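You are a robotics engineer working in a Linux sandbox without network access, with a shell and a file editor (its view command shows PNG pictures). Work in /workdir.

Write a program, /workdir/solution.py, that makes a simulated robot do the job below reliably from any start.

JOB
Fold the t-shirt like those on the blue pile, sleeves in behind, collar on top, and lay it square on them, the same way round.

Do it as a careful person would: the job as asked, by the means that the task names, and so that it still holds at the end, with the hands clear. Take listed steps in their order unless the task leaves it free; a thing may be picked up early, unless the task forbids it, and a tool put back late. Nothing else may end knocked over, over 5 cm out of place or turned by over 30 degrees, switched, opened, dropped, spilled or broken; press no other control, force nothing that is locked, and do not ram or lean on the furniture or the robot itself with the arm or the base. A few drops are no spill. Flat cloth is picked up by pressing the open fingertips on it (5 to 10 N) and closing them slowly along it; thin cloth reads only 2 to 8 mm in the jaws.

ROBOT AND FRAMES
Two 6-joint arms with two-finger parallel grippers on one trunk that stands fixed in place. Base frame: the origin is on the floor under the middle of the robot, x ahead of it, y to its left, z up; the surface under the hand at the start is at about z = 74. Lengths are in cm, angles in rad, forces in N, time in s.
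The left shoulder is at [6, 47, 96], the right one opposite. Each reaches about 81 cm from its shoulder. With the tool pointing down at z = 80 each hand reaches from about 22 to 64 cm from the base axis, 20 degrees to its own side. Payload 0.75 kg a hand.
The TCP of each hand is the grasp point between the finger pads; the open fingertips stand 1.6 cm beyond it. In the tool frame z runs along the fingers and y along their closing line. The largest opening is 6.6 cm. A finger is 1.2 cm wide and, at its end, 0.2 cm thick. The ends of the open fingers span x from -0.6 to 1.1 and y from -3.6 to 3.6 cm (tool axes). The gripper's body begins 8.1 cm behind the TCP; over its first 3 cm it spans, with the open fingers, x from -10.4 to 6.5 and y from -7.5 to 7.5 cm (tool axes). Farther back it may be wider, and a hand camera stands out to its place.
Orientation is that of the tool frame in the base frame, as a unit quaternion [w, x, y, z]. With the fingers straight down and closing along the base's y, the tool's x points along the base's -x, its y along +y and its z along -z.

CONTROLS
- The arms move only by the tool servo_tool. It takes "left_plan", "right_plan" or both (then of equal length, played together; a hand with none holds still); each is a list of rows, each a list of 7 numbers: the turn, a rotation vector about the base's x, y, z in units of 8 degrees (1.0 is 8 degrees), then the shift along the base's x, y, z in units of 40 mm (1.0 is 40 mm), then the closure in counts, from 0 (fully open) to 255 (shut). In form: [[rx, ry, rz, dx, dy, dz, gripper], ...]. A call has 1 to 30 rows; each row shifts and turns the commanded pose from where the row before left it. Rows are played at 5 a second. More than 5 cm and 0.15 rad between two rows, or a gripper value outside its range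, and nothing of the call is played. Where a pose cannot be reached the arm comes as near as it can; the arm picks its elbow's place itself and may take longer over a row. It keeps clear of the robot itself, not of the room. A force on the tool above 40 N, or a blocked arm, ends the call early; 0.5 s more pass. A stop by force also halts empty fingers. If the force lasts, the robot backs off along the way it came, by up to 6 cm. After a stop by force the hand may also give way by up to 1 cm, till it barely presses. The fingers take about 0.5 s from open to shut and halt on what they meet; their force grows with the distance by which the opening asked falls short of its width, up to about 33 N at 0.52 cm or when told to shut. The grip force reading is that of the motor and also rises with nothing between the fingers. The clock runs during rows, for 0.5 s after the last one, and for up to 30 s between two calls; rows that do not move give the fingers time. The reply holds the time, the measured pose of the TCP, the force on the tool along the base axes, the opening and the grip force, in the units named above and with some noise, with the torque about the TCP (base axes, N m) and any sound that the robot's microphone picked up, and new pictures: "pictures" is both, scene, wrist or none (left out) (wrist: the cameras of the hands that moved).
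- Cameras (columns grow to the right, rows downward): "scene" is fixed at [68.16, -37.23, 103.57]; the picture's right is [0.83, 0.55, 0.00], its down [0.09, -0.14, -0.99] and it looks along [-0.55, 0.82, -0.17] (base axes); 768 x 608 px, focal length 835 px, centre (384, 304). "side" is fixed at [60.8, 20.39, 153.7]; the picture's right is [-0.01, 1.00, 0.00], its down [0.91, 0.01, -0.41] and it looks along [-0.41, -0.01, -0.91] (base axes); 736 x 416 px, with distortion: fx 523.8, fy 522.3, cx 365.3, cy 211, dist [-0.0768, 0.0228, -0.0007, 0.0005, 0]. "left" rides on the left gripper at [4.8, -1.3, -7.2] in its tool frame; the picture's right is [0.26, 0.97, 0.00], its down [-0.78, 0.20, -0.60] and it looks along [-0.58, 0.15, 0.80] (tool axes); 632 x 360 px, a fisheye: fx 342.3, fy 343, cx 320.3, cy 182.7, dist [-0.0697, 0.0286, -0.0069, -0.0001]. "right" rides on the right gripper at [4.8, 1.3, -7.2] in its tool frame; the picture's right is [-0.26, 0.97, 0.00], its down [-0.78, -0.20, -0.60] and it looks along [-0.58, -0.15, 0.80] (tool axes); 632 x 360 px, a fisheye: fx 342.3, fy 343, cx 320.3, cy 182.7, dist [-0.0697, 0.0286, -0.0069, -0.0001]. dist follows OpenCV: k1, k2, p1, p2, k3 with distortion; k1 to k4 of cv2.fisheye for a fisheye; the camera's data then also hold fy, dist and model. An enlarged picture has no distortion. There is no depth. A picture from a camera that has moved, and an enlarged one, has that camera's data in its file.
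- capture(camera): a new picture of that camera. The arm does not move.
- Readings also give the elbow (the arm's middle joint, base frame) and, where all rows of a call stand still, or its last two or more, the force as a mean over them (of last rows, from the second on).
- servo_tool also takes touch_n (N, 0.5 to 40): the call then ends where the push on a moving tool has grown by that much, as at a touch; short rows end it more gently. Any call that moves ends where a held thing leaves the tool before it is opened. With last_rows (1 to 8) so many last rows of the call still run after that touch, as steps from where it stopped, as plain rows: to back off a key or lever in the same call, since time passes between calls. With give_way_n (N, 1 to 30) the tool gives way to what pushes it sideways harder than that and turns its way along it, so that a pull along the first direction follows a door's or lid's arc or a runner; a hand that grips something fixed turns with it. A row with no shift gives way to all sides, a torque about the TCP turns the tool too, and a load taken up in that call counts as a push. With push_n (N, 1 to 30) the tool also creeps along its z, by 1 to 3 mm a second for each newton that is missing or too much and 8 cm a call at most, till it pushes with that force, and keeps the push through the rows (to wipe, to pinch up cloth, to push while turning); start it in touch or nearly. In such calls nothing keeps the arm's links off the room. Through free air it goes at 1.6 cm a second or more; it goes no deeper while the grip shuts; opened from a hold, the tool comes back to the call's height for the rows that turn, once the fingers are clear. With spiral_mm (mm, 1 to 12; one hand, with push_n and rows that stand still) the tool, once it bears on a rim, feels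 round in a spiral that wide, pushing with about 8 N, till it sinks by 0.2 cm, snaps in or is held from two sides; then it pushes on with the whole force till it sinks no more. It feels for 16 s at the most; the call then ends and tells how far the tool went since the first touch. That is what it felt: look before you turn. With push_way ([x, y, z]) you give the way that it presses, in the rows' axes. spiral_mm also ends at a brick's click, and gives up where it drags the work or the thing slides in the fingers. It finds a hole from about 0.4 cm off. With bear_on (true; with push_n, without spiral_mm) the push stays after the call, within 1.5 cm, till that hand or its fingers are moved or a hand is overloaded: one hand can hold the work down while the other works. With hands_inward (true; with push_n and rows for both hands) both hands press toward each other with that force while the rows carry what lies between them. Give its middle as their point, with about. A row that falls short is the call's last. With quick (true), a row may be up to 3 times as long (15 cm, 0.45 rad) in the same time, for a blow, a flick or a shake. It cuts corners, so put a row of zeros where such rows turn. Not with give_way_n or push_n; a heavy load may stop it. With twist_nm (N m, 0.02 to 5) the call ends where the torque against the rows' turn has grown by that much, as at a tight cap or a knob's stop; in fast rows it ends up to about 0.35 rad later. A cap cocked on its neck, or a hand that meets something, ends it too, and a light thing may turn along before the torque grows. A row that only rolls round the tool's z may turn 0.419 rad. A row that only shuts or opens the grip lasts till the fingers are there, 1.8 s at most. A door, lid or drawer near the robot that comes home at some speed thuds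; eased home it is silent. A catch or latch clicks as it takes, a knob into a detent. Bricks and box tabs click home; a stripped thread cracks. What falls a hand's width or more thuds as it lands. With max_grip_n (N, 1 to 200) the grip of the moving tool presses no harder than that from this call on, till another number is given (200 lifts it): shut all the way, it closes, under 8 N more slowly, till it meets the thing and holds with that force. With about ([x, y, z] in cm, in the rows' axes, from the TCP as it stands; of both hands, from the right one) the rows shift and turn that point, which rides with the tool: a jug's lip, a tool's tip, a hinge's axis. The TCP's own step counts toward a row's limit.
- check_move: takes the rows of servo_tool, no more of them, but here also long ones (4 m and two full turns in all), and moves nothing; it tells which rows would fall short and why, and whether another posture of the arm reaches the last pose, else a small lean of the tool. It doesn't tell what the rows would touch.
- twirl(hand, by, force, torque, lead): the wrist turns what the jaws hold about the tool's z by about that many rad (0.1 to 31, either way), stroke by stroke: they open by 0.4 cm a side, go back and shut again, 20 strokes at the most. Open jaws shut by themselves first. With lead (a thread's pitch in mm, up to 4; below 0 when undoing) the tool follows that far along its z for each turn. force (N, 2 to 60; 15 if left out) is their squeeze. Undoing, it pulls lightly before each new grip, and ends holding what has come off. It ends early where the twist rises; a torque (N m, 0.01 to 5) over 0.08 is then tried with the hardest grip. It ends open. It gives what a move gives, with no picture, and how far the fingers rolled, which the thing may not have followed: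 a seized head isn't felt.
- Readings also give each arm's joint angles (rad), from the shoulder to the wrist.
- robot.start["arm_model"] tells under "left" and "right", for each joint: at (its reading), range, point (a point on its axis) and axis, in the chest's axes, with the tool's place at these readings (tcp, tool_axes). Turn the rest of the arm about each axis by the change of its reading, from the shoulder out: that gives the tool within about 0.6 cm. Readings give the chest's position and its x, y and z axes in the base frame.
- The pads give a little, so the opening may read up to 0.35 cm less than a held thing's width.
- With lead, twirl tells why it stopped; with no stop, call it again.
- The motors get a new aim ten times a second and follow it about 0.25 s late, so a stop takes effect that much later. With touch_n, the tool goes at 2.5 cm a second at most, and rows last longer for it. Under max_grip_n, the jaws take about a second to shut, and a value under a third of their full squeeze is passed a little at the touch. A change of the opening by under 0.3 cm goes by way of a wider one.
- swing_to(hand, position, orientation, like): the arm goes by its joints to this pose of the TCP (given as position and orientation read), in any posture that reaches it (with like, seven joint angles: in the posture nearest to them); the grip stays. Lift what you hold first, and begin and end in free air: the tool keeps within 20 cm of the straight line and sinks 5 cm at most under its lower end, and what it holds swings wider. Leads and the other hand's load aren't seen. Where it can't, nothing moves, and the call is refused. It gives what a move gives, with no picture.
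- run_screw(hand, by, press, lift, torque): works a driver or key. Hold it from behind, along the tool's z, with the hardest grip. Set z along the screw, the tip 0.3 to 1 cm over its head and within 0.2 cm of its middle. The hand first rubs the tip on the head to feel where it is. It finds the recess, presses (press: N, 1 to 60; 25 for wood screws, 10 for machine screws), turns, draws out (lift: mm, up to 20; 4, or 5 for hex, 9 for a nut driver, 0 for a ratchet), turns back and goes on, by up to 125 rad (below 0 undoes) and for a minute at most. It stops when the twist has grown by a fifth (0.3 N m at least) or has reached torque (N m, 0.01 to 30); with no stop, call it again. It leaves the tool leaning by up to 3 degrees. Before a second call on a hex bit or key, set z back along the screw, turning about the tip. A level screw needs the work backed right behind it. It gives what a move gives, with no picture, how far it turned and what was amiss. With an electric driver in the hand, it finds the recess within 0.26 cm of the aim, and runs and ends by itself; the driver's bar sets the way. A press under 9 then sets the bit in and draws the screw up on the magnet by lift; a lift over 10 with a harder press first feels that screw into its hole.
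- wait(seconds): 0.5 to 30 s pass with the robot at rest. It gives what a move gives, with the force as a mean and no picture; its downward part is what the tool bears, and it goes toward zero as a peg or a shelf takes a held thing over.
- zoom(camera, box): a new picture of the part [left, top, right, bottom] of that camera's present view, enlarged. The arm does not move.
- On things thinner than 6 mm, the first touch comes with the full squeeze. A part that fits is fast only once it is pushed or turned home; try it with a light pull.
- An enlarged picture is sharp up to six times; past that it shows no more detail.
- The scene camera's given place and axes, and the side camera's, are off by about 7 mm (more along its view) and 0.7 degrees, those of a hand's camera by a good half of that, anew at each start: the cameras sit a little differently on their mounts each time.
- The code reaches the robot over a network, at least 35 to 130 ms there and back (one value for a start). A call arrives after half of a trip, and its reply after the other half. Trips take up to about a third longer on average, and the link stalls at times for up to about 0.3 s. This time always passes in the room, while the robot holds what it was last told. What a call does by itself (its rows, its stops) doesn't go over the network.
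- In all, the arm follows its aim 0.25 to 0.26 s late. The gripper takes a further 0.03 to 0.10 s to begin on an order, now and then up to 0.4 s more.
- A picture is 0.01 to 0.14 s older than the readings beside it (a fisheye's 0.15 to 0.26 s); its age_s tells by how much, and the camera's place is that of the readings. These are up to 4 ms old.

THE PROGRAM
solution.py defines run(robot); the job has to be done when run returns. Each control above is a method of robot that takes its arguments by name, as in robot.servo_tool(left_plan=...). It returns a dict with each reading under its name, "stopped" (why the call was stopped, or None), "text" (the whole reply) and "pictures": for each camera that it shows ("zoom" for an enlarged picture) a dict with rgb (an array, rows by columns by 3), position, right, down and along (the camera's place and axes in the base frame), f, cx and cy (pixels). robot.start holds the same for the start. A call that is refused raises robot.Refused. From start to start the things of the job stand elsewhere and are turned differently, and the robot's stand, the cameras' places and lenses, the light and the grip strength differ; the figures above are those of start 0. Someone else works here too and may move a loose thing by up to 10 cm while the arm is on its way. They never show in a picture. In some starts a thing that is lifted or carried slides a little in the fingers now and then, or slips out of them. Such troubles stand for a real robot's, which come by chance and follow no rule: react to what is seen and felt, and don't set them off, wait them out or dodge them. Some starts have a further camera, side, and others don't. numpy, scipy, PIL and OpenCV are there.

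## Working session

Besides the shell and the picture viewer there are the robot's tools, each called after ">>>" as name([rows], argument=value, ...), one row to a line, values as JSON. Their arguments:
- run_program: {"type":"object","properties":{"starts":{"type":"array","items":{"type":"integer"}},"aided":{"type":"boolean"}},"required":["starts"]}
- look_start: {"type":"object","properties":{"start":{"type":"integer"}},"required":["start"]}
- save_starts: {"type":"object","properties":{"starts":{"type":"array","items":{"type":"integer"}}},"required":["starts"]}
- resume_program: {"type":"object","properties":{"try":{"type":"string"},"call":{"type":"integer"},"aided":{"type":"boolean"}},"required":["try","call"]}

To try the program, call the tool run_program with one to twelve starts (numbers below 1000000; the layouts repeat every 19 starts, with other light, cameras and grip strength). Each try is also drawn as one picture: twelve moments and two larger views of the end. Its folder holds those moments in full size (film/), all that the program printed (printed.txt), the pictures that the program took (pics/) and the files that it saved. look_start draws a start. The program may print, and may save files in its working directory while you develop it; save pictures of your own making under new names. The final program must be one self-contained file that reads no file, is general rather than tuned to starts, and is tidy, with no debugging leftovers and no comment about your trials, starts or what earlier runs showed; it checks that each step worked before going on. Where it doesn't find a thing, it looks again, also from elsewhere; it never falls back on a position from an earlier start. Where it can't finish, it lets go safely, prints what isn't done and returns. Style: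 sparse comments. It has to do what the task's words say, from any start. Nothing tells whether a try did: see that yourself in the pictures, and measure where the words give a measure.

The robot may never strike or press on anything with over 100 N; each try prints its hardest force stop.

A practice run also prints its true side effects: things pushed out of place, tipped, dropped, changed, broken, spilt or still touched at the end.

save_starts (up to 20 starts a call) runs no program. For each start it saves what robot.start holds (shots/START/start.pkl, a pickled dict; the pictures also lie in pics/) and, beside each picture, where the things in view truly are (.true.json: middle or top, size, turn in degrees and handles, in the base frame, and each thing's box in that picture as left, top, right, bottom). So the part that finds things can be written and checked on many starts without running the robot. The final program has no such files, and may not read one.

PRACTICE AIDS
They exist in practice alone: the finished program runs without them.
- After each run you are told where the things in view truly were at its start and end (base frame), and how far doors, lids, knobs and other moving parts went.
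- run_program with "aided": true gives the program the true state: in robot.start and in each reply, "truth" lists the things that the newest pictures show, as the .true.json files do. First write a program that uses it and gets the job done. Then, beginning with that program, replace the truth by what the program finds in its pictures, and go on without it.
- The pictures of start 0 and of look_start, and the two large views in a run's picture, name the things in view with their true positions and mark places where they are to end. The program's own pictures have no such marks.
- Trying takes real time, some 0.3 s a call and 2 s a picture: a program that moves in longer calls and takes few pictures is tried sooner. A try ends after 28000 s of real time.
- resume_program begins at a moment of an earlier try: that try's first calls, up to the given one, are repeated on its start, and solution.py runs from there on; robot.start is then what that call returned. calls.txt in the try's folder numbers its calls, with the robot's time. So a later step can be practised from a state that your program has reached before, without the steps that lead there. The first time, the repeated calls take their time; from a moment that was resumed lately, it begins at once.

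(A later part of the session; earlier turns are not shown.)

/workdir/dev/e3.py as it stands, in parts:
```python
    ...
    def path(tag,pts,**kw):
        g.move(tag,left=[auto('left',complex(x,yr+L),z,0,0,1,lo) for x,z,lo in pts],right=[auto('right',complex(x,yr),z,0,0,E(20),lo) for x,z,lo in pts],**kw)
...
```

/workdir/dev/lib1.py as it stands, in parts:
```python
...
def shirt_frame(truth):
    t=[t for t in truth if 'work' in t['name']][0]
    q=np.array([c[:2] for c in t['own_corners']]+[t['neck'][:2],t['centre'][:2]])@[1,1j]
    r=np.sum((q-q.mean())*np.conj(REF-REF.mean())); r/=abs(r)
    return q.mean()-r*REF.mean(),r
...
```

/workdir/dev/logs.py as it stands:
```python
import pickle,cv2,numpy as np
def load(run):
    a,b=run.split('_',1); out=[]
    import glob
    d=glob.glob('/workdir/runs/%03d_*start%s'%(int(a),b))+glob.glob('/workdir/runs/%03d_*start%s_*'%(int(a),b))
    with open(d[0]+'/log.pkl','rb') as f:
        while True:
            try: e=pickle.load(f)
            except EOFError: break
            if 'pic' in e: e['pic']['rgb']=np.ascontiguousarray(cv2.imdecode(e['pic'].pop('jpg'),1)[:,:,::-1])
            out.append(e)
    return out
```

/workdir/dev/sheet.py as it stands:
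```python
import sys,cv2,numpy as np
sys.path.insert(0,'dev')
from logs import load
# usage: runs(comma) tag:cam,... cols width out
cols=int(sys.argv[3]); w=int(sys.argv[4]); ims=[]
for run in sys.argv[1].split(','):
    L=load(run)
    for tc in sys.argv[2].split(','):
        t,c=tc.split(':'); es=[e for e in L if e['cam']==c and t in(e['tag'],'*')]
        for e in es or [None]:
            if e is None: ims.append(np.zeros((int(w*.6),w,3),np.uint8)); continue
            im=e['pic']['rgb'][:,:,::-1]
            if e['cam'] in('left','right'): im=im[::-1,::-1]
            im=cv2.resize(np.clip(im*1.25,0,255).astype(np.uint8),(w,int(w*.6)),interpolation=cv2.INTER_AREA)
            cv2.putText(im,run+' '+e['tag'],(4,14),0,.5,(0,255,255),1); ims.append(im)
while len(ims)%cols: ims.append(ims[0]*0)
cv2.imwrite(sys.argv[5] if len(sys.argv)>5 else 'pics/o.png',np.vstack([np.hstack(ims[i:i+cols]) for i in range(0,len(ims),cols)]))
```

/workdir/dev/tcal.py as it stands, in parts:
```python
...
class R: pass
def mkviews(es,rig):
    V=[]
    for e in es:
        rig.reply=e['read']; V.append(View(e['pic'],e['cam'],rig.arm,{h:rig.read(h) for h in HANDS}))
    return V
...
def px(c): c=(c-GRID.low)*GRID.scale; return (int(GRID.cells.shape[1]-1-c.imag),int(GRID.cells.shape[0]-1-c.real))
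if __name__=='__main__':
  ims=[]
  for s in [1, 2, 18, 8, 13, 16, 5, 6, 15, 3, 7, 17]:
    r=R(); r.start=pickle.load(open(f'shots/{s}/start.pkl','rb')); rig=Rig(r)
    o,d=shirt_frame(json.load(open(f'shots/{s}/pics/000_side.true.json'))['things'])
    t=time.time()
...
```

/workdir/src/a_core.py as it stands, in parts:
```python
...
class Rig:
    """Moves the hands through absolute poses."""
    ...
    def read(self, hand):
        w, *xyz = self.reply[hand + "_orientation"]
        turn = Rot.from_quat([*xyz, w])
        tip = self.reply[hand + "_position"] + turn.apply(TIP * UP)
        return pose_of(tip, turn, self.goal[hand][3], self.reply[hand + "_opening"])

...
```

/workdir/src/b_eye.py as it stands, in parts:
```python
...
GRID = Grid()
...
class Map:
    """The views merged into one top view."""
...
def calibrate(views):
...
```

View /workdir/start0/pics/000_side.png

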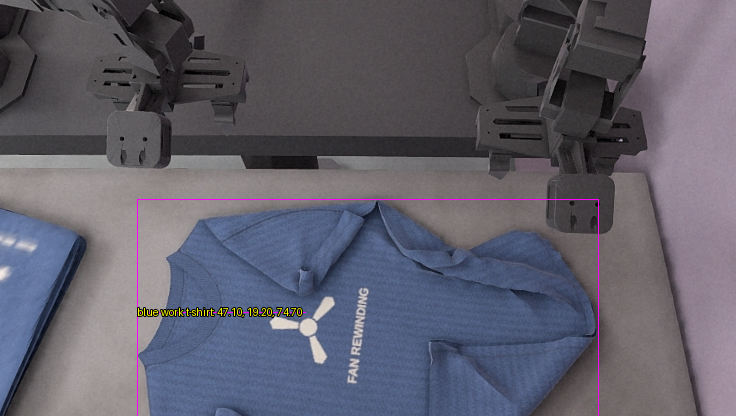

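View /workdir/start0/pics/000_scene.png

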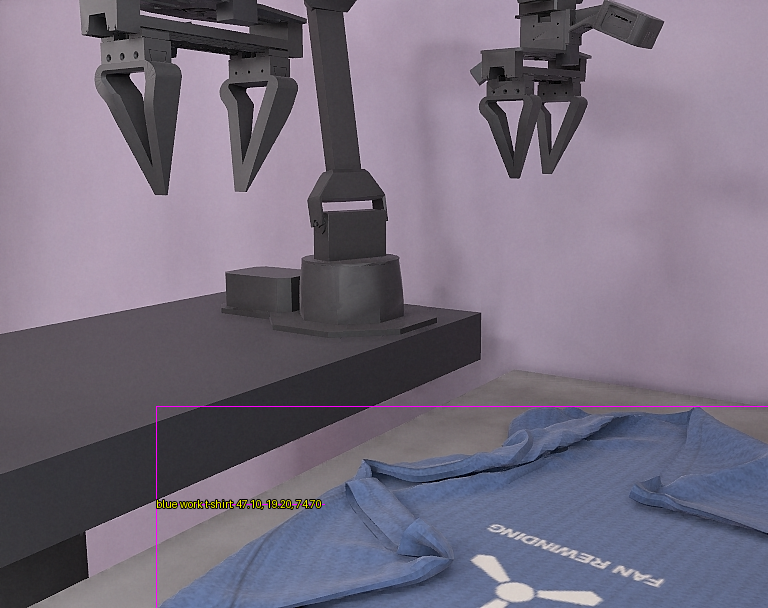

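```bash
cd /workdir; cat dev/e3.py; ls runs/004_start18 runs/005_start18 pics; python3 dev/tcal.py
```

```text
def view(h,target,dist,roll,tilt):
    sg=1 if h=='left' else -1; az=deg(target-SH[h])
    for _ in range(3):
        q=pose(0j,0,az+roll,tilt*E(az),6.6); R=turn(q)
        cam=np.array([target.real,target.imag,TZ])-dist*R.apply([-.58,.15*sg,.8])
        q[:3]=cam-R.apply([4.8,-1.3*sg,-8.8]); w=q[:3]-21.6*R.apply([0,0,1]); az=deg(complex(w[0],w[1])-SH[h])
    return q
def tour(h,o,r,n,rng):
    out=[]
    for roll in np.linspace(-155,155,n):
        for _ in range(400):
            q=view(h,o+r*complex(rng.uniform(-6,6),rng.uniform(22,38) if h=='left' else rng.uniform(6,20)),rng.uniform(26,55),roll,rng.uniform(-10,55))
            R=turn(q); al=R.apply([-.58,0,.8])
            if reaches(h,q) and al[2]<-.6 and q[2]>92 and q[0]<62 and (18<q[1]<42 if h=='left' else q[1]<-8): break
        else: q=HOME[h]
        out.append(q)
    return out
HOME={'left':pose(30+33j,38,-15,0,6.6),'right':pose(30-28j,38,15,0,6.6)}
def press(g,tag,goals,depth=.7):
    g.move(tag,step=2,hold=1,**goals)
    for _ in range(3):
        z={h:g.read(h)[2] for h in goals}
        todo={h:shift(g.q[h],0,z[h]-depth-g.q[h][2]) for h in goals}
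        if all(abs(todo[h][2]-g.q[h][2])<.25 for h in goals): break
        g.move(tag,**todo)
def edge_pinch(g,tag,spec,op=4.5,out=1.6,base=0):
    Q={};res={}
    for h,(edge,inw,yaw) in spec.items():
        c=edge+inw*(op/2-out); way=E(yaw); way*=np.sign((way.conjugate()*(c-SH[h])).real)
        far=max((c,c+inw*op/2),key=lambda k:abs(k-SH[h]))
        q=auto(h,far,base-.8,yaw,op,way); Q[h]=shift(q,c-far,.2+.9*np.sin(np.radians(np.hypot(*q[4:6])))); res[h]=c+inw*op/2
    g.move(tag+'.go',quick=True,step=6,**{h:[shift(q,-3*unit(res[h]-SH[h]),12),shift(q,0,4)] for h,q in Q.items()})
    press(g,tag+'.down',Q)
    g.snap(tag+'.down',*spec)
    g.move(tag+'.close',least=[5],hold=1,**{h:shift(g.q[h],spec[h][1]*op/2,0,0) for h in spec})
    g.snap(tag+'.close',*spec)
    return res
def release(g,tag,outw):
    g.move(tag,least=[3,2,2],**{h:[shift(g.q[h],w*1.,0,3),shift(g.q[h],w*2.5,2,3.5),shift(g.q[h],w*3-4*unit(complex(*g.q[h][:2])-SH[h]),9,4)] for h,w in outw.items()})
    g.move('home',quick=True,step=7,**HOME)
    g.snap(tag,'left','right','side','scene')
def run(robot):
    g=Rig(robot)
    o,r=shirt_frame(robot.start['truth']); a=deg(r); k=int(np.argmin(abs(NECKS-o)))
    W=lambda c:o+r*c
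    air,mode={1:(1,'drag'),2:(0,'drag'),18:(1,'drag'),8:(0,'part'),13:(1,'part'),16:(0,'part'),5:(1,'part'),6:(0,'hang'),15:(1,'hang'),3:(0,'corner'),7:(1,'corner'),17:(0,'push')}[k]
    rng=np.random.default_rng(k)
    for i,(l,q) in enumerate(zip(tour('left',o,r,11,rng),tour('right',o,r,11,rng)[::-1])):
        g.move('tour',quick=True,step=7,hold=2,left=l,right=q); g.snap('tour%d'%i,'left','right')
    g.move('home',quick=True,step=7,hold=2,**HOME); g.snap('home','left','right','side')
    pc=complex(*g.pile['centre'][:2]); pr=E(g.pile['yaw']+90)
    if mode=='push':
        c=pc+pr*(-19j)
        g.move('go',right=[pose(c,12,0,0,5)+[0,0,0,90,0,0,0],pose(c,1,90,0,5)],hold=2)
        g.move('push',step=1,right=shift(g.q['right'],8j*pr),touch_n=12); g.snap('push','right','side')
        g.move('back',right=[shift(g.q['right'],-3j),shift(g.q['right'],-3j,15),HOME['right']]); g.snap('push2','right','side')
        return
    if air:
        q=pose(W(1.8+43j),1.0,a+50,0,4)
        g.move('go',quick=True,step=6,left=[shift(q,0,12),shift(q,0,5)]); g.move('down',step=2,hold=1,left=q)
    else:
        q=pose(W(3.2+44j),0,a-40,0,4)
        g.move('go',quick=True,step=6,left=[shift(q,0,12),shift(q,0,5)]); press(g,'down',dict(left=q),.5)
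    g.snap('u.down','left')
    g.move('close',least=[4],hold=1,left=shift(g.q['left'],.3,0,0)); g.snap('u.close','left')
    e=W(21+64.5j) if air else W(19.7+63.5j)
    g.move('unflop',step=4,left=[pose(W(5+47j),9,q[3],0,0),auto('left',W(12+55j),12,q[3],0),auto('left',e-r*(2+2j),7,q[3],0),auto('left',e,2.5,q[3],0)])
    release(g,'unflop',dict(left=r*E(50)))
    hc=complex(*g.T['own_corners'][0][:2]); hm=W(-3+65j)+complex(*g.T['neck'][:2])-o
    o=complex(*g.T['neck'][:2])
    p=edge_pinch(g,'s',dict(left=(hm+unit(hc-hm)*17,-1j*r,a),right=(W(14+1.6j),1j*r,a)))
    L=abs(p['left']-p['right'])+1.5; yr=-17
    def path(tag,pts,**kw):
        g.move(tag,left=[auto('left',complex(x,yr+L),z,0,0,1,lo) for x,z,lo in pts],right=[auto('right',complex(x,yr),z,0,0,E(20),lo) for x,z,lo in pts],**kw)
    path('lift',[(p['right'].real-4,12,20),(54,35,30),(50,50,40)]); g.snap('lift','scene','side')
    path('near',[(39,39,25),(28,28.5,10)],step=4); g.snap('near','scene')
    path('far',[(42,14,10),(51,5,15),(57,2,20)],step=3.5); g.snap('far','scene','side')
    release(g,'strip',dict(left=1j,right=-1j))
    C=np.array(g.T['corners'])[:,:2]@[1,1j]; n=complex(*g.T['neck'][:2]); C=C[np.argsort(C.real)]; yc=n.imag+35
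    near,far=[np.interp(yc,np.sort(c.imag),c.real[np.argsort(c.imag)]) for c in (C[:2],C[2:])]
    say('edges',near,far,yc)
    near=np.clip(near,26,32); far=np.clip(far,55,59)
    p=edge_pinch(g,'x',dict(left=(complex(far,yc),-1,-90),right=(complex(near,yc),1,-90)),op=5,out=2)
    L=abs(p['left']-p['right'])+1.5
    def bar(tag,pts,**kw):
        g.move(tag,left=[auto('left',c,z,d,0) for c,d,z in pts],right=[auto('right',c+E(d-90)*L,z,d,0) for c,d,z in pts],**kw)
    bar('lift',[(p['left']-3j,-90,12),(52+12j,-55,30),(46+10j,-15,42)]); g.snap('hang','scene','side')
    if mode=='part':
        e=31-21.5j; d=28
        bar('out',[(54+2j,10,43),(e+35*E(d),d,41)]); g.snap('out','scene','side')
        bar('lay',[(e+24*E(d),d,28),(e+12*E(d),d,16),(e+4*E(d),d,8),(e,d,6)],step=3.5)
    else:
        e=28+10j; d=0
        bar('out',[(e+35,0,37)]); g.snap('out','scene','side')
        bar('lay',[(e+24,d,24),(e+12,d,12),(e+4,d,4.5),(e,d,2.5)],step=3.5)
    g.snap('lay','scene','side')
    release(g,'pack',dict(left=E(d+90),right=E(d-90)))
    C=np.array(g.T['corners'])[:,:2]@[1,1j]; m=C.mean()
    A,B,Cc,D=[C[np.argmax(((C-m)/E(d+t)).real)] for t in(135,-135,-45,45)]
    up=lambda c,z,yaw:auto('right',c,z,yaw,0)
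    if mode in('drag','part'):
        f=.5 if mode=='drag' else .62
        p=edge_pinch(g,'t',dict(right=(B+(Cc-B)*f,E(d+90),d)),op=5,out=2,base=4 if mode=='part' else 0)['right']
        t=pc+pr*complex(-18+34*f,-11.3)
        g.move('drag',step=3,right=[up(p+(t-p)*.25,7,d),up(p+(t-p)*.6,7,d)]); g.snap('mid','side','scene')
        g.move('drag',step=3,right=[up(t,6,deg(pr))])
        release(g,'end',dict(right=-1j))
    elif mode=='corner':
        p=edge_pinch(g,'t',dict(right=(B,E(45),-45)),op=6,out=1.5)['right']
        t=pc+pr*(-15.5-11.3j)
        g.move('drag',step=3,right=[up(p,15,-45),up(p+10-15j,35,-45),up(t+30*E(37),34,-45)]); g.snap('mid','side','scene','left')
        g.move('drag',step=3,right=[up(t+8*E(37),12,-45),up(t,6,-45)])
        release(g,'end',dict(right=-E(45)))
    else:
        p=edge_pinch(g,'t',dict(right=((A+B)/2,1,90)),op=6,out=1.5)['right']
        t=pc+pr*(-14)
        g.move('carry',step=4,right=[up(p+12,20,90),up(p+22-15j,40,90),up(t+31*pr,38,90)]); g.snap('mid','side','scene','left')
        g.move('carry',step=3,right=[up(t+14*pr,18,90),up(t+4*pr,8,90),up(t,6,90)])
        release(g,'end',dict(right=-1))
pics:
all_left.png
all_right.png
all_scene.png
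all_side.png
o.png
o2.png

runs/004_start18:
calls.txt
film
film.png
log.pkl
pics
printed.txt
solution.py

runs/005_start18:
calls.txt
film
film.png
log.pkl
out.txt
pics
printed.txt
solution.py
1 756 2.3s (0.05+22.4j) [-0.9  0.1  0.1  3.5  1.5 -0.8] [ 0.7  0.   0.  -2.9  0.7 -1.2] [0.8 1.1 1.4 1.  1.1 1.1]
2 609 2.0s (0.16+22.57j) [-0.7  0.1  0.1  0.9 -0.4  1.1] [-3.  -0.5 -0.5  4.9  1.   2.1] [1.6 1.1 1.  0.7 1.3 0.9]
18 756 2.1s (0.41+22.1j) [ 0.1 -0.3 -0.3 -0.9 -0.6 -1.2] [ 0.3 -0.2 -0.2 -0.9 -0.9  0.9] [0.7 1.4 0.5 0.7 0.4 0.8]
8 858 2.1s (0.39+22.11j) [-0.1  0.1  0.1 -1.2 -1.1 -0.2] [-1.1 -0.2 -0.2  2.1 -0.1  0.7] [0.7 0.6 0.7 0.8 0.8 0.5]
13 956 2.1s (-0.17+22.31j) [-0.6 -0.  -0.  -0.2 -0.6 -0.9] [-1.6 -0.1 -0.1  4.3 -0.  -1.1] [1.3 1.2 0.7 1.2 1.3 0.5]
16 751 2.1s (0.02+22.38j) [ 1.   0.1  0.1 -2.8 -1.6 -0.5] [ 0.6 -0.1 -0.1 -0.6  0.6 -1.2] [0.9 0.6 0.6 0.8 0.8 0.5]
5 579 1.9s (0.11+22.22j) [-1.8 -0.  -0.   4.1  1.1  0.7] [-1.8 -0.  -0.   3.5 -0.7 -0.7] [1.2 1.5 2.2 1.4 1.4 0.8]
6 892 2.1s (-0.43+22.18j) [ 3.2 -0.5 -0.5 -6.8  1.3 -0.5] [ 1.8 -0.  -0.  -3.1  0.6 -1. ] [1.8 1.6 0.6 1.1 1.  1.2]
15 728 2.2s (-0.32+21.68j) [-0.4 -0.8 -0.8  0.8  0.8  3.6] [-0.2  0.3  0.3 -0.1  0.1  0.4] [1.3 1.4 2.5 0.9 0.9 1. ]
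3 775 2.0s (-0.11+22.22j) [-0.4  0.1  0.1  1.4 -0.7  0.4] [ 0.8 -0.  -0.  -3.8  0.3  2.5] [0.7 0.9 0.7 0.7 0.8 0.7]
7 553 2.0s (0.23+22.29j) [-1.8 -0.4 -0.4  3.2  0.8 -2.1] [-0.2 -0.4 -0.4  1.3 -1.1  0.3] [3.4 2.4 6.7 1.3 1.1 1.5]
17 675 1.9s (0.16+21.96j) [-1.5 -0.1 -0.1  1.3  0.5 -2.1] [ 0.5 -0.6 -0.6 -2.3  1.8  0.6] [0.8 1.4 0.9 0.7 0.7 0.8]
```

View /workdir/pics/o.png

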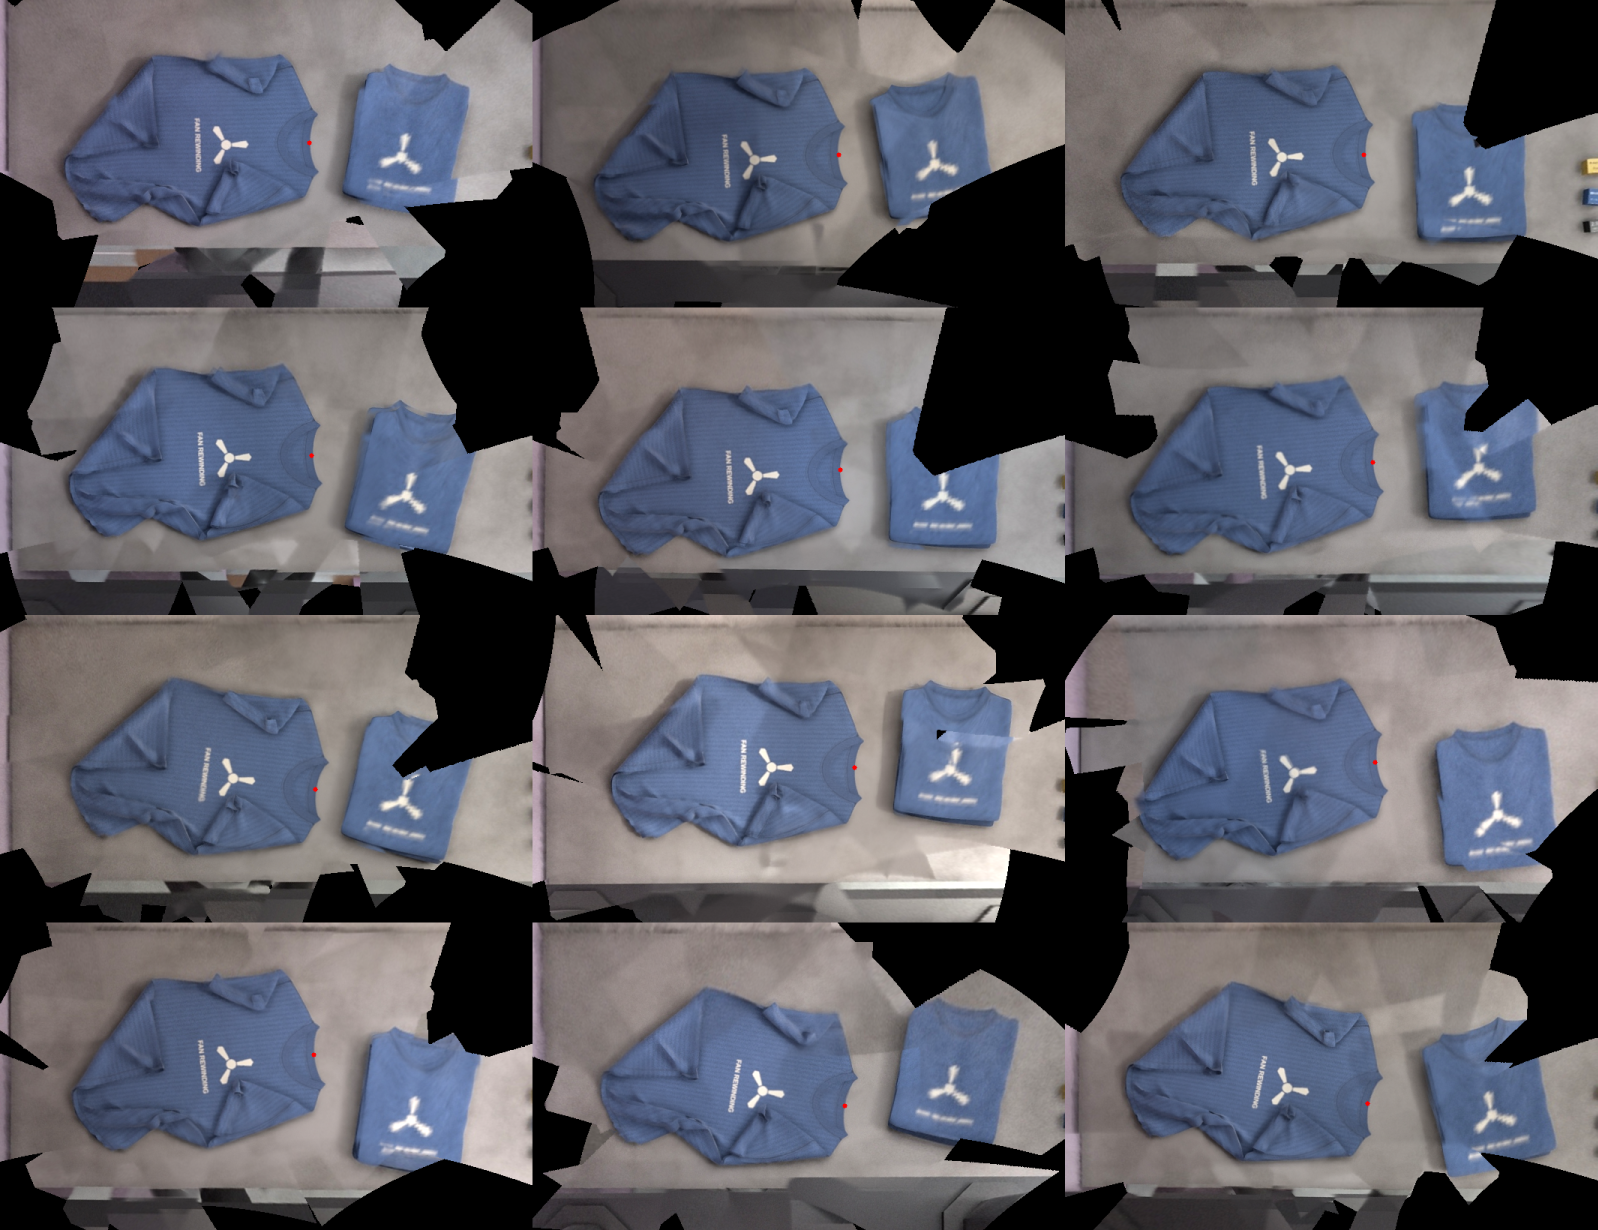

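View /workdir/runs/004_start18/film.png

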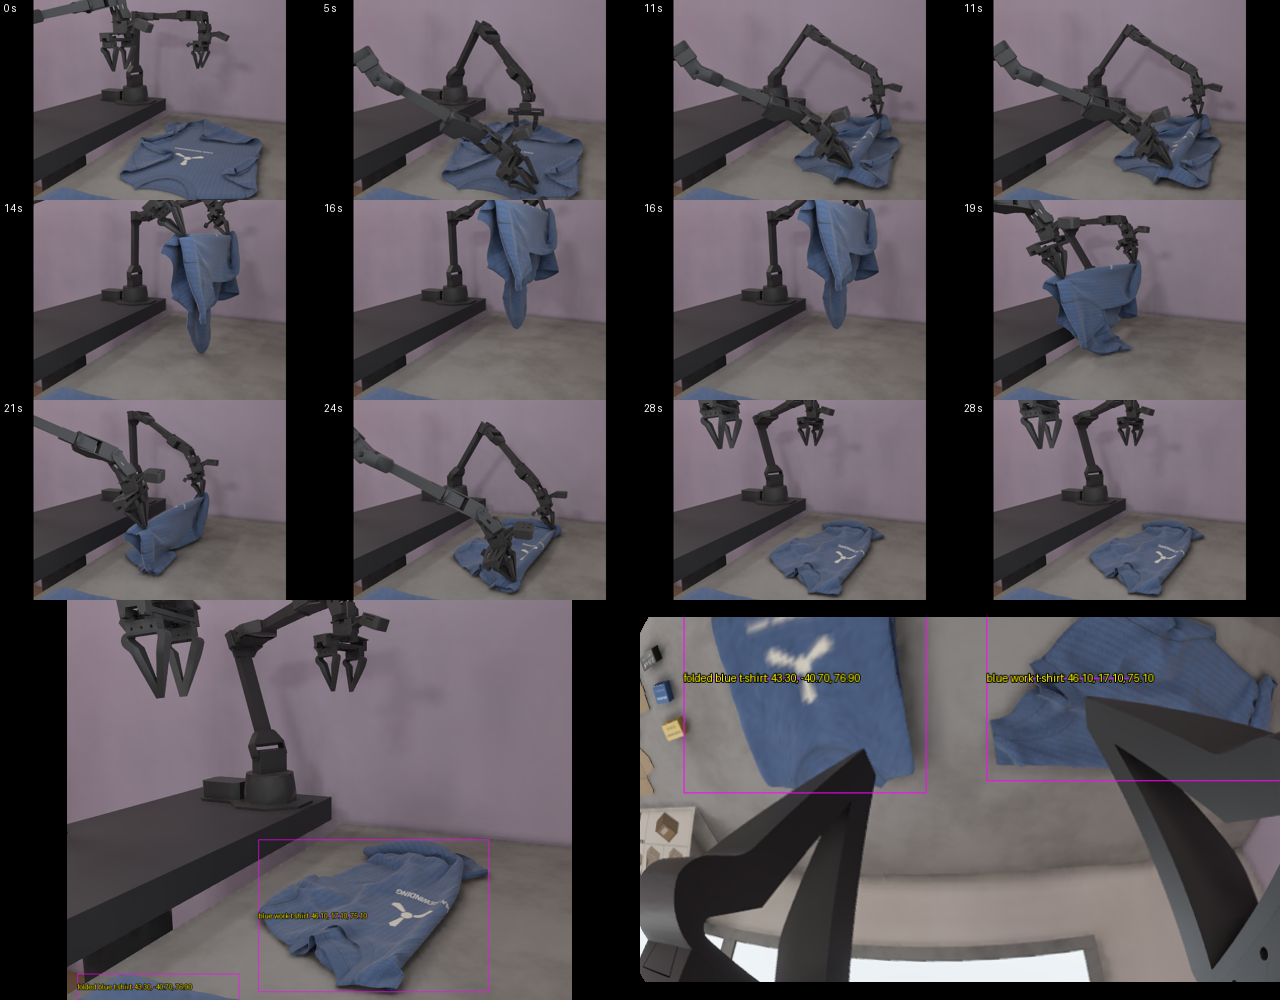

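```bash
cd /workdir; cat runs/005_start18/out.txt | cut -c1-230 | tail -90; python3 -c "
import pickle
s=pickle.load(open('shots/0/start.pkl','rb'))
print(s.keys()); print(s['arm_model']); print(s['text'])"
```

```text
10 tour t=9.7/36 l p=[39.6 30.8 92.4] ln=4 err=[-0.3  0.2 -0.4] rot=2 F=[ 5. -2.  0.] op=6.6 
10 tour t=9.7/36 r p=[ 46.9 -23.3 104.1] ln=1 err=[-0.1 -0.2  0.3] rot=2 F=[-8. -5. -4.] op=6.6 
13 tour t=11.4/44 l p=[ 32.6  36.2 109.5] ln=6 err=[ 0.2  0.  -0.1] rot=1 F=[ 0.  0. -2.] op=6.6 
13 tour t=11.4/44 r p=[ 38.7 -17.   96.4] ln=8 err=[-0.1 -0.1 -0.2] rot=2 F=[6. 6. 1.] op=6.6 
16 tour t=13.4/54 l p=[26.7 21.3 96.3] ln=12 err=[-0.1  0.2  0.2] rot=0 F=[ 1. -1.  3.] op=6.6 
16 tour t=13.4/54 r p=[ 30.4 -12.5  95.2] ln=8 err=[-0.  -0.2  0.1] rot=2 F=[4. 5. 0.] op=6.6 
19 tour t=15.1/65 l p=[33.8 20.4 99.5] ln=4 err=[-0.3  0.2 -0. ] rot=1 F=[-3.  3. -2.] op=6.6 
19 tour t=15.1/65 r p=[ 19.7 -11.  103.2] ln=10 err=[ 0.1  0.  -0.4] rot=1 F=[ 0.  0. -3.] op=6.6 
22 tour t=16.9/73 l p=[ 16.8  19.4 100.5] ln=13 err=[ 0.2  0.1 -0. ] rot=1 F=[ 0. -4.  2.] op=6.6 
22 tour t=16.9/73 r p=[ 17.6  -8.6 103.9] ln=15 err=[ 0.1 -0.1  0.1] rot=1 F=[2. 6. 2.] op=6.6 
25 tour t=18.8/82 l p=[ 30.2  33.1 112.1] ln=0 err=[0.2 0.1 0.1] rot=0 F=[-3.  2. -3.] op=6.6 
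25 tour t=18.8/82 r p=[ 29.6 -28.4 112.4] ln=1 err=[-0.4 -0.4  0.4] rot=1 F=[-4. -2. -4.] op=6.6 
28 tour t=20.1/88 l p=[ 30.2  33.1 112.1] ln=0 err=[0.2 0.1 0.1] rot=0 F=[-2.  0. -2.] op=6.6 
28 tour t=20.1/88 r p=[ 29.7 -28.4 112.4] ln=1 err=[-0.3 -0.4  0.4] rot=1 F=[-2. -3. -4.] op=6.6 
31 tour t=23.3/98 l p=[ 46.7  21.4 109.3] ln=44 err=[0.1 0.3 0.1] rot=1 F=[0. 1. 2.] op=6.6 
31 tour t=23.3/98 r p=[ 40.4  -9.  108.1] ln=50 err=[ 0.1 -0.3  0.7] rot=1 F=[2. 1. 2.] op=6.6 
34 home t=26.4/108 l p=[ 30.1  32.9 111.7] ln=1 err=[ 0.1 -0.1 -0.3] rot=1 F=[-0. -1. -2.] op=6.6 
34 home t=26.4/108 r p=[ 30.1 -28.  112. ] ln=1 err=[0.1 0.  0. ] rot=1 F=[ 0. -0. -3.] op=6.6 
38 go t=28.8/119 l p=[48.3 29.2 80.3] ln=1 err=[-0.1  0.1  0.3] rot=1 F=[1. 1. 3.] op=3.96 
39 down t=30.2/151 l p=[48.4 29.2 75.4] ln=1 err=[-0.1  0.1  0.4] rot=1 F=[0. 0. 2.] op=3.96 
  T u.down own [[47.1, 26.6, 76.2], [27.5, 41.7, 74.2], [42.6, 6.2, 77.1], [62.6, -1.5, 76.2]] neck [48.5, -14.0, 74.2] top 77.8 0.67 corners [[70.2, -8.1, 74.6], [69.5, 29.5, 76.9], [26.2, 41.9, 74.3], [33.8, -12.6, 75.3]]
41 close t=37.7/419 l p=[48.3 29.3 75. ] ln=1 err=[-0.4  0.2  0. ] rot=1 F=[-3.  2.  2.] op=0.27 
  T u.close own [[47.0, 27.1, 75.3], [27.5, 41.7, 74.2], [42.6, 6.2, 77.1], [62.6, -1.5, 76.2]] neck [48.5, -14.0, 74.2] top 77.8 0.67 corners [[70.2, -8.1, 74.6], [69.4, 29.5, 76.9], [26.2, 41.9, 74.3], [33.8, -12.6, 75.3]]
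43 unflop t=40.7/505 l p=[66.1 51.2 76.2] ln=3 err=[-0.6 -0.2 -0.3] rot=1 F=[-10.  -1.   2.] op=0.27 
44 unflop t=42.4/540 l p=[67.5 53.1 77.7] ln=4 err=[ 3.1 -0.3 -7.8] rot=1 F=[-6. -1.  1.] op=3.51 
45 home t=44.6/554 l p=[ 33.6  32.6 104.2] ln=0 err=[ 3.6 -0.4 -7.8] rot=0 F=[ 1. -1.  0.] op=6.6 
45 home t=44.6/554 r p=[ 30.1 -28.  112.4] ln=1 err=[0.1 0.  0.4] rot=1 F=[0. 1. 0.] op=6.6 
  T unflop own [[63.9, 50.4, 76.3], [28.6, 43.6, 74.2], [43.1, 7.5, 77.1], [63.5, 0.2, 76.2]] neck [49.1, -12.7, 74.2] top 78.2 0.77 corners [[70.9, -6.9, 74.8], [65.8, 54.4, 75.7], [27.2, 43.8, 74.2], [34.4, -11.4, 75.3]]
50 s.go t=47.6/587 l p=[61.8 49.8 74.3] ln=1 err=[ 1.6 -0.2 -3.1] rot=1 F=[8. 1. 2.] op=4.5 stopped in row 10 (left hand): the force on the tool passed its limit at 40 N (the readings are from
50 s.go t=47.6/587 r p=[ 60.9 -11.3  81.2] ln=41 err=[-2.1 -1.5  3.2] rot=1 F=[ 5.  4. -2.] op=4.5 stopped in row 10 (left hand): the force on the tool passed its limit at 40 N (the readings are from
51 s.down t=49.2/631 l p=[60.5 49.8 74.2] ln=1 err=[ 0.3 -0.2  0.8] rot=1 F=[10.  0.  6.] op=4.5 
51 s.down t=49.2/631 r p=[ 62.7 -10.1  75.2] ln=42 err=[-0.3 -0.3  1.2] rot=0 F=[-6. -5.  2.] op=4.5 
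52 s.down t=50.0/652 l p=[60.5 49.8 74.2] ln=1 err=[ 0.2 -0.2  0.7] rot=1 F=[9. 0. 6.] op=4.5 
52 s.down t=50.0/652 r p=[ 62.7 -10.1  75.2] ln=42 err=[-0.3 -0.3  0.7] rot=0 F=[-4. -3.  2.] op=4.5 
  T s.down own [[63.8, 50.3, 76.4], [29.0, 44.2, 74.2], [43.1, 7.6, 77.1], [63.5, 0.2, 76.2]] neck [49.1, -12.7, 74.2] top 77.8 0.77 corners [[70.9, -6.9, 74.8], [65.6, 54.5, 75.5], [27.7, 44.5, 74.2], [34.4, -11.3, 75.5]]
55 s.close t=51.9/712 l p=[60.3 49.  74.3] ln=1 err=[0.  1.2 0.7] rot=1 F=[1. 2. 6.] op=0.33 
55 s.close t=51.9/712 r p=[62.8 -7.9 75.6] ln=42 err=[-0.1 -0.3  1.1] rot=0 F=[-7. -8.  2.] op=0.0 
  T s.close own [[63.7, 49.8, 77.0], [29.0, 44.2, 74.2], [43.1, 7.6, 77.1], [63.6, 0.3, 76.2]] neck [49.1, -12.6, 74.2] top 77.8 0.76 corners [[71.0, -6.8, 74.8], [65.9, 52.9, 74.5], [27.7, 44.5, 74.2], [34.4, -11.3, 75.4]]
  T s.close own [[63.8, 49.8, 77.0], [29.0, 44.2, 74.2], [43.1, 7.6, 77.1], [63.6, 0.3, 76.2]] neck [49.1, -12.6, 74.2] top 77.8 0.76 corners [[71.0, -6.8, 74.8], [65.9, 52.9, 74.5], [27.7, 44.5, 74.2], [34.4, -11.3, 75.4]]
58 lift t=55.9/830 l p=[ 50.9  39.9 123.5] ln=38 err=[ 0.9 -0.  -0.5] rot=2 F=[ 4. -0. -1.] op=0.3 
58 lift t=55.9/830 r p=[ 50.5 -16.7 125.8] ln=43 err=[0.5 0.3 1.8] rot=1 F=[-1. -2. -2.] op=0.0 
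  T lift own [[50.5, 43.1, 124.4], [49.1, 44.5, 87.2], [49.3, 23.8, 79.9], [58.4, 29.5, 75.2]] neck [54.6, 12.7, 74.2] top 126.6 0.25 corners [[62.3, 15.6, 74.2], [55.8, 44.8, 114.4], [39.5, 40.9, 79.3], [41.0, 9.4, 75.5]]
  T lift own [[50.8, 43.3, 124.6], [49.2, 43.8, 87.1], [49.2, 23.7, 79.8], [58.4, 29.5, 75.2]] neck [54.6, 12.7, 74.2] top 126.6 0.25 corners [[62.3, 15.6, 74.2], [56.2, 44.6, 113.1], [39.8, 40.9, 79.3], [41.0, 9.4, 75.6]]
61 near t=58.4/897 l p=[ 28.3  40.  103.6] ln=10 err=[0.3 0.  1.1] rot=1 F=[ 3. -2.  0.] op=0.3 
61 near t=58.4/897 r p=[ 28.4 -16.5 104. ] ln=11 err=[0.4 0.5 1.5] rot=1 F=[3. 4. 2.] op=0.0 
  T near own [[28.3, 42.3, 103.6], [42.4, 49.3, 74.8], [50.1, 26.3, 78.1], [57.7, 29.8, 75.4]] neck [54.7, 12.8, 74.2] top 106.2 0.3 corners [[66.9, 28.6, 74.3], [42.4, 49.3, 74.8], [26.0, 40.2, 100.0], [43.3, 8.4, 74.5]]
63 far t=61.5/979 l p=[56.3 40.  76.5] ln=19 err=[-0.7  0.1  0.5] rot=1 F=[-4.  0.  3.] op=0.3 
63 far t=61.5/979 r p=[ 56.5 -17.3  77.4] ln=20 err=[-0.5 -0.3  1.4] rot=1 F=[-6. -3.  2.] op=0.0 
  T far own [[57.5, 43.2, 78.3], [43.1, 49.7, 74.3], [50.2, 26.4, 78.2], [57.8, 29.7, 75.3]] neck [54.7, 12.8, 74.2] top 83.1 0.27 corners [[62.3, 15.9, 74.2], [57.5, 45.6, 75.2], [35.3, 44.9, 77.8], [41.1, 9.4, 75.4]]
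  T far own [[57.6, 43.2, 78.3], [43.1, 49.7, 74.3], [50.2, 26.4, 78.2], [57.8, 29.7, 75.3]] neck [54.7, 12.8, 74.2] top 83.1 0.27 corners [[62.3, 15.9, 74.2], [57.5, 45.6, 75.2], [35.3, 44.9, 77.8], [41.1, 9.4, 75.4]]
66 strip t=64.1/1052 l p=[52.9 43.5 84.8] ln=19 err=[-0.2  0.  -0.2] rot=1 F=[ 5. -0. -1.] op=3.96 
66 strip t=64.1/1052 r p=[ 53.5 -21.9  85.5] ln=20 err=[-0.   0.2  0.5] rot=1 F=[ 4.  2. -2.] op=4.05 
67 home t=65.9/1057 l p=[ 30.4  33.  112.1] ln=1 err=[0.4 0.  0.1] rot=1 F=[ 1. -0. -2.] op=6.54 
67 home t=65.9/1057 r p=[ 30.4 -27.9 113.2] ln=0 err=[0.4 0.1 1.2] rot=1 F=[ 0.  1. -2.] op=6.6 
  T strip own [[60.5, 42.8, 74.2], [43.1, 49.7, 74.2], [50.2, 26.4, 78.2], [57.8, 29.7, 75.3]] neck [54.7, 12.8, 74.2] top 82.9 0.28 corners [[62.3, 15.9, 74.2], [60.3, 43.8, 74.8], [34.6, 44.6, 78.3], [41.1, 9.4, 75.4]]
edges 34.6 60.3 47.8
UNREACHABLE right (35+47.8j) -0.8 -90
72 x.go t=68.6/1066 l p=[45.3 42.  96.3] ln=1 err=[-13.2  -5.8  18.9] rot=29 F=[-4. -0. -1.] op=5.64 
72 x.go t=68.6/1066 r p=[31.2 15.4 97.9] ln=31 err=[ -1.3 -32.4  19.8] rot=48 F=[-1. -2.  0.] op=5.61 
73 x.down t=69.8/1068 l p=[45.7 42.  92.6] ln=0 err=[-12.8  -5.8  19.2] rot=29 F=[-0. -0.  2.] op=4.95 
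73 x.down t=69.8/1068 r p=[31.2 15.2 91.9] ln=29 err=[ -1.3 -32.6  17.8] rot=48 F=[ 6. 14.  1.] op=5.01 
74 x.down t=70.7/1069 l p=[45.5 42.  98.7] ln=2 err=[-13.   -5.8   6.8] rot=29 F=[ 1.  0. -2.] op=4.95 
74 x.down t=70.7/1069 r p=[31.1 15.2 98.2] ln=30 err=[ -1.4 -32.6   6.9] rot=48 F=[-1. -4.  1.] op=5.01 
75 x.down t=71.5/1070 l p=[ 45.6  42.  101.7] ln=2 err=[-12.9  -5.8   3.7] rot=29 F=[ 1. -1. -2.] op=4.95 
75 x.down t=71.5/1070 r p=[31.2 15.2 97.9] ln=30 err=[ -1.3 -32.6   0.5] rot=48 F=[-1. -2. -0.] op=5.01 
76 x.down t=72.5/1072 l p=[ 45.5  42.  104.8] ln=2 err=[-13.   -5.8   3.8] rot=29 F=[ 1. -0. -2.] op=4.95 
76 x.down t=72.5/1072 r p=[31.2 15.2 96.4] ln=29 err=[ -1.3 -32.6  -0.9] rot=48 F=[ 3.  5. -2.] op=5.01 
79 x.close t=73.6/1078 l p=[ 44.9  42.1 105.1] ln=1 err=[-11.1  -5.7   4.1] rot=29 F=[ 8. -2.  2.] op=3.0 
79 x.close t=73.6/1078 r p=[31.5 15.1 96.7] ln=29 err=[ -3.5 -32.7  -0.5] rot=48 F=[-1. -1. -1.] op=3.03 
UNREACHABLE right (33.5+44.8j) 12 -90
82 lift t=78.9/1088 l p=[ 34.7   4.2 120.4] ln=27 err=[-11.3  -5.8   4.4] rot=29 F=[-1.  1. -1.] op=0.0 
82 lift t=78.9/1088 r p=[ 37.  -44.2 117.8] ln=33 err=[ -3.2 -32.4   1.8] rot=47 F=[-3.  1. -4.] op=0.0 
85 out t=80.9/1094 l p=[ 51.7   4.3 115.6] ln=49 err=[-11.3  -5.7   4.6] rot=29 F=[-0.  1.  1.] op=0.0 
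85 out t=80.9/1094 r p=[ 59.7 -44.6 112.6] ln=65 err=[ -3.3 -32.1   1.6] rot=47 F=[-4.  1. -2.] op=0.0 
88 lay t=84.8/1101 l p=[19.   4.7 81.9] ln=2 err=[-9.  -5.3  5.4] rot=29 F=[ 2. -6. -0.] op=0.0 
88 lay t=84.8/1101 r p=[ 25.9 -44.7  79.4] ln=22 err=[ -2.1 -32.2   2.9] rot=47 F=[ 3. -0. -1.] op=0.0 
91 pack t=86.5/1106 l p=[19.5  5.2 81.9] ln=1 err=[ -6.4 -11.3  -3.6] rot=30 F=[ 6. -9.  0.] op=1.92 
91 pack t=86.5/1106 r p=[ 25.9 -44.7  79.4] ln=22 err=[  0.1 -25.8  -6.1] rot=47 F=[2. 1. 1.] op=2.01 
92 home t=88.6/1109 l p=[ 23.2  21.7 108.5] ln=2 err=[ -6.8 -11.3  -3.5] rot=29 F=[ 0. -0. -2.] op=6.57 
92 home t=88.6/1109 r p=[ 30.  -53.7 105.1] ln=22 err=[  0.  -25.7  -6.9] rot=47 F=[-2.  1. -2.] op=6.57 
UNREACHABLE right (51.7+15.6j) -0.8 0
97 t.go t=92.2/1119 r p=[ 50.  -14.5  78.3] ln=76 err=[ -1.7 -27.7   0.2] rot=47 F=[ 4.  5. -1.] op=5.52 stopped in row 11 (right hand): the force on the tool passed its limit at 40 N (the readings are fro
98 t.down t=95.0/1130 r p=[50.9  3.3 75.5] ln=61 err=[-0.8 -9.8  1.4] rot=17 F=[-4. -8.  3.] op=5.01 
99 t.down t=95.7/1149 r p=[50.8  3.3 75.4] ln=61 err=[-0.9 -9.8  0.7] rot=17 F=[-0. -0.  0.] op=5.01 
101 t.close t=96.8/1163 r p=[50.8  3.6 75.8] ln=61 err=[ -0.9 -12.1   1. ] rot=17 F=[-4. -8.  2.] op=3.03 
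103 drag t=100.4/1170 r p=[ 45.5 -36.5  82.3] ln=6 err=[ -0.8 -11.6   1.3] rot=15 F=[ 6.  1. -2.] op=0.0 
106 drag t=103.2/1177 r p=[ 41.7 -63.2  81.8] ln=7 err=[ -1.  -11.2   1.8] rot=16 F=[-4.  2.  0.] op=0.0 
107 end t=105.2/1179 r p=[ 38.1 -66.1  90.4] ln=7 err=[ -0.6 -11.7   1.4] rot=16 F=[ 5. -2. -1.] op=3.99 
108 home t=106.9/1182 l p=[ 23.2  21.7 108.7] ln=1 err=[ -6.8 -11.3  -3.3] rot=29 F=[ 1. -1.  0.] op=6.57 
108 home t=106.9/1182 r p=[ 29.4 -39.8 113.1] ln=7 err=[ -0.6 -11.8   1.1] rot=16 F=[-1.  0. -3.] op=6.6 
dict_keys(['stopped', 'text', 'clock', 'left_position', 'left_orientation', 'left_contact_force', 'left_ft_torque', 'left_opening', 'left_grasp_force', 'left_joint angles', 'left_elbow', 'right_position', 'right_orientation', 'right_contact_force', 'right_ft_torque', 'right_opening', 'right_grasp_force', 'right_joint angles', 'right_elbow', 'chest position', 'chest axes', 'pictures', 'arm_model'])
{'left': {'at': [0.30281, -0.18815, 0.0, 1.85755, -0.0014, 1.48772, 0.30002], 'range': [[-3.05433, 3.05433], [-1.81514, 1.22173], [0.0, 0.0], [0.03491, 3.10669], [-3.05433, 3.05433], [-1.8326, 2.19911], [-3.05433, 3.05433]], 'point': [[6.0, 47.0, -4.8], [6.0, 47.0, 0.0], [6.0, 47.0, 0.0], [6.23, 46.93, 30.58], [25.22, 41.0, 28.62], [34.72, 38.03, 27.63], [34.57, 38.09, 17.16]], 'axis': [[0.0, 0.0, -1.0], [0.2982, 0.9545, 0.0], [0.0, 0.0, 0.0], [0.2982, 0.9545, 0.0], [-0.9499, 0.2967, 0.0984], [0.2983, 0.9545, 0.0013], [0.0145, -0.0059, 0.9999]], 'slides': [False, False, False, False, False, False, False], 'tcp': [34.44, 38.15, 7.66], 'tool_axes': [[-0.9999, 0.002, 0.0137], [0.0021, 1.0, 0.0059], [-0.0137, 0.0059, -0.9999]]}, 'right': {'at': [1.12277, 0.73391, 0.0, 0.53477, 0.00035, 1.89124, 1.11788], 'range': [[-3.05433, 3.05433], [-1.81514, 1.22173], [0.0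, 0.0], [0.03491, 3.10669], [-3.05433, 3.05433], [-1.8326, 2.19911], [-3.05433, 3.05433]], 'point': [[6.0, -47.0, -4.81], [6.0, -47.0, 0.0], [6.0, -47.0, 0.0], [16.62, -24.91, 18.29], [24.89, -7.7, 24.24], [29.03, 0.91, 27.22], [28.94, 0.74, 16.75]], 'axis': [[0.0, 0.0, 1.0], [-0.9013, 0.4332, 0.0], [0.0, 0.0, 0.0], [-0.9013, 0.4332, 0.0], [0.4136, 0.8604, 0.2977], [-0.9013, 0.4331, 0.0003], [-0.0082, -0.0164, -0.9998]], 'slides': [False, False, False, False, False, False, False], 'tcp': [28.87, 0.58, 7.25], 'tool_axes': [[-1.0, -0.0041, 0.0074], [-0.0042, 0.9999, -0.0163], [-0.0074, -0.0163, -0.9998]]}}
clock: 0.0
left_position: [34.45, 38.14, 103.65]
left_orientation: [-0.007, 0.001, 1.0, 0.003]
left_contact_force: [-0.3, -0.4, -0.6]
left_ft_torque: [-0.01, -0.02, -0.04]
left_opening: 6.59
left_grasp_force: 0.1
left_joint angles: [0.302, -0.188, 0.0, 1.857, -0.002, 1.487, 0.3]
left_elbow: [6.21, 46.92, 126.6]
right_position: [28.87, 0.58, 103.25]
right_orientation: [-0.003, -0.002, 1.0, -0.008]
right_contact_force: [-0.4, 0.0, -1.2]
right_ft_torque: [-0.03, 0.02, 0.01]
right_opening: 6.59
right_grasp_force: 0.1
right_joint angles: [1.122, 0.733, 0.0, 0.534, 0.0, 1.892, 1.117]
right_elbow: [16.61, -24.9, 114.3]
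chest position: [0.01, -0.0, 96.01]
chest axes: [[1.0, -0.0002, 0.0], [0.0002, 1.0, 0.0], [0.0, 0.0, 1.0]]
```

```bash
cd /workdir; cat > dev/t2.py <<'E'
import sys; sys.path.insert(0,'dev')
exec(open('dev/tcal.py').read().split("if __name__")[0])
ims=[];keep={}
for s in [1, 2, 18, 8, 13, 16, 5, 6, 15, 3, 7, 17]:
    r=R(); r.start=pickle.load(open(f'shots/{s}/start.pkl','rb')); rig=Rig(r)
    o,d=shirt_frame(json.load(open(f'shots/{s}/pics/000_side.true.json'))['things'])
    L=load(f'5_{s}')
    V=mkviews([e for e in L if e['tag'] in('tour0','tour2','tour4','tour6','tour10','home') and e['cam']!='side'],rig)
    calibrate(V); m=Map(V,1.0)
    uu,vv=np.meshgrid(np.arange(28,-10,-.1),np.arange(70,32,-.1),indexing='ij'); c=(o+d*(uu+1j*vv)-GRID.low)*5
    im=cv2.remap(m.rgb.astype(np.float32),c.imag.astype(np.float32),c.real.astype(np.float32),cv2.INTER_CUBIC)
    im=np.ascontiguousarray(np.clip(im[...,::-1]*1.6,0,255).astype(np.uint8)); cv2.putText(im,str(s),(5,15),0,.5,(0,0,255))
    for u in range(-10,30,10):
        for v in range(40,70,10): cv2.circle(im,(int((70-v)*10),int((28-u)*10)),1,(0,0,255),-1)
    ims.append(im)
cv2.imwrite('pics/o.png',np.vstack([np.hstack(ims[i:i+4]) for i in(0,4,8)]))
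E
python3 dev/t2.py; python3 dev/sheet.py 5_18,5_16,5_13,5_8 u.down:left,unflop:side,unflop:left 3 560 pics/o2.png
```

```text
(no output)
```

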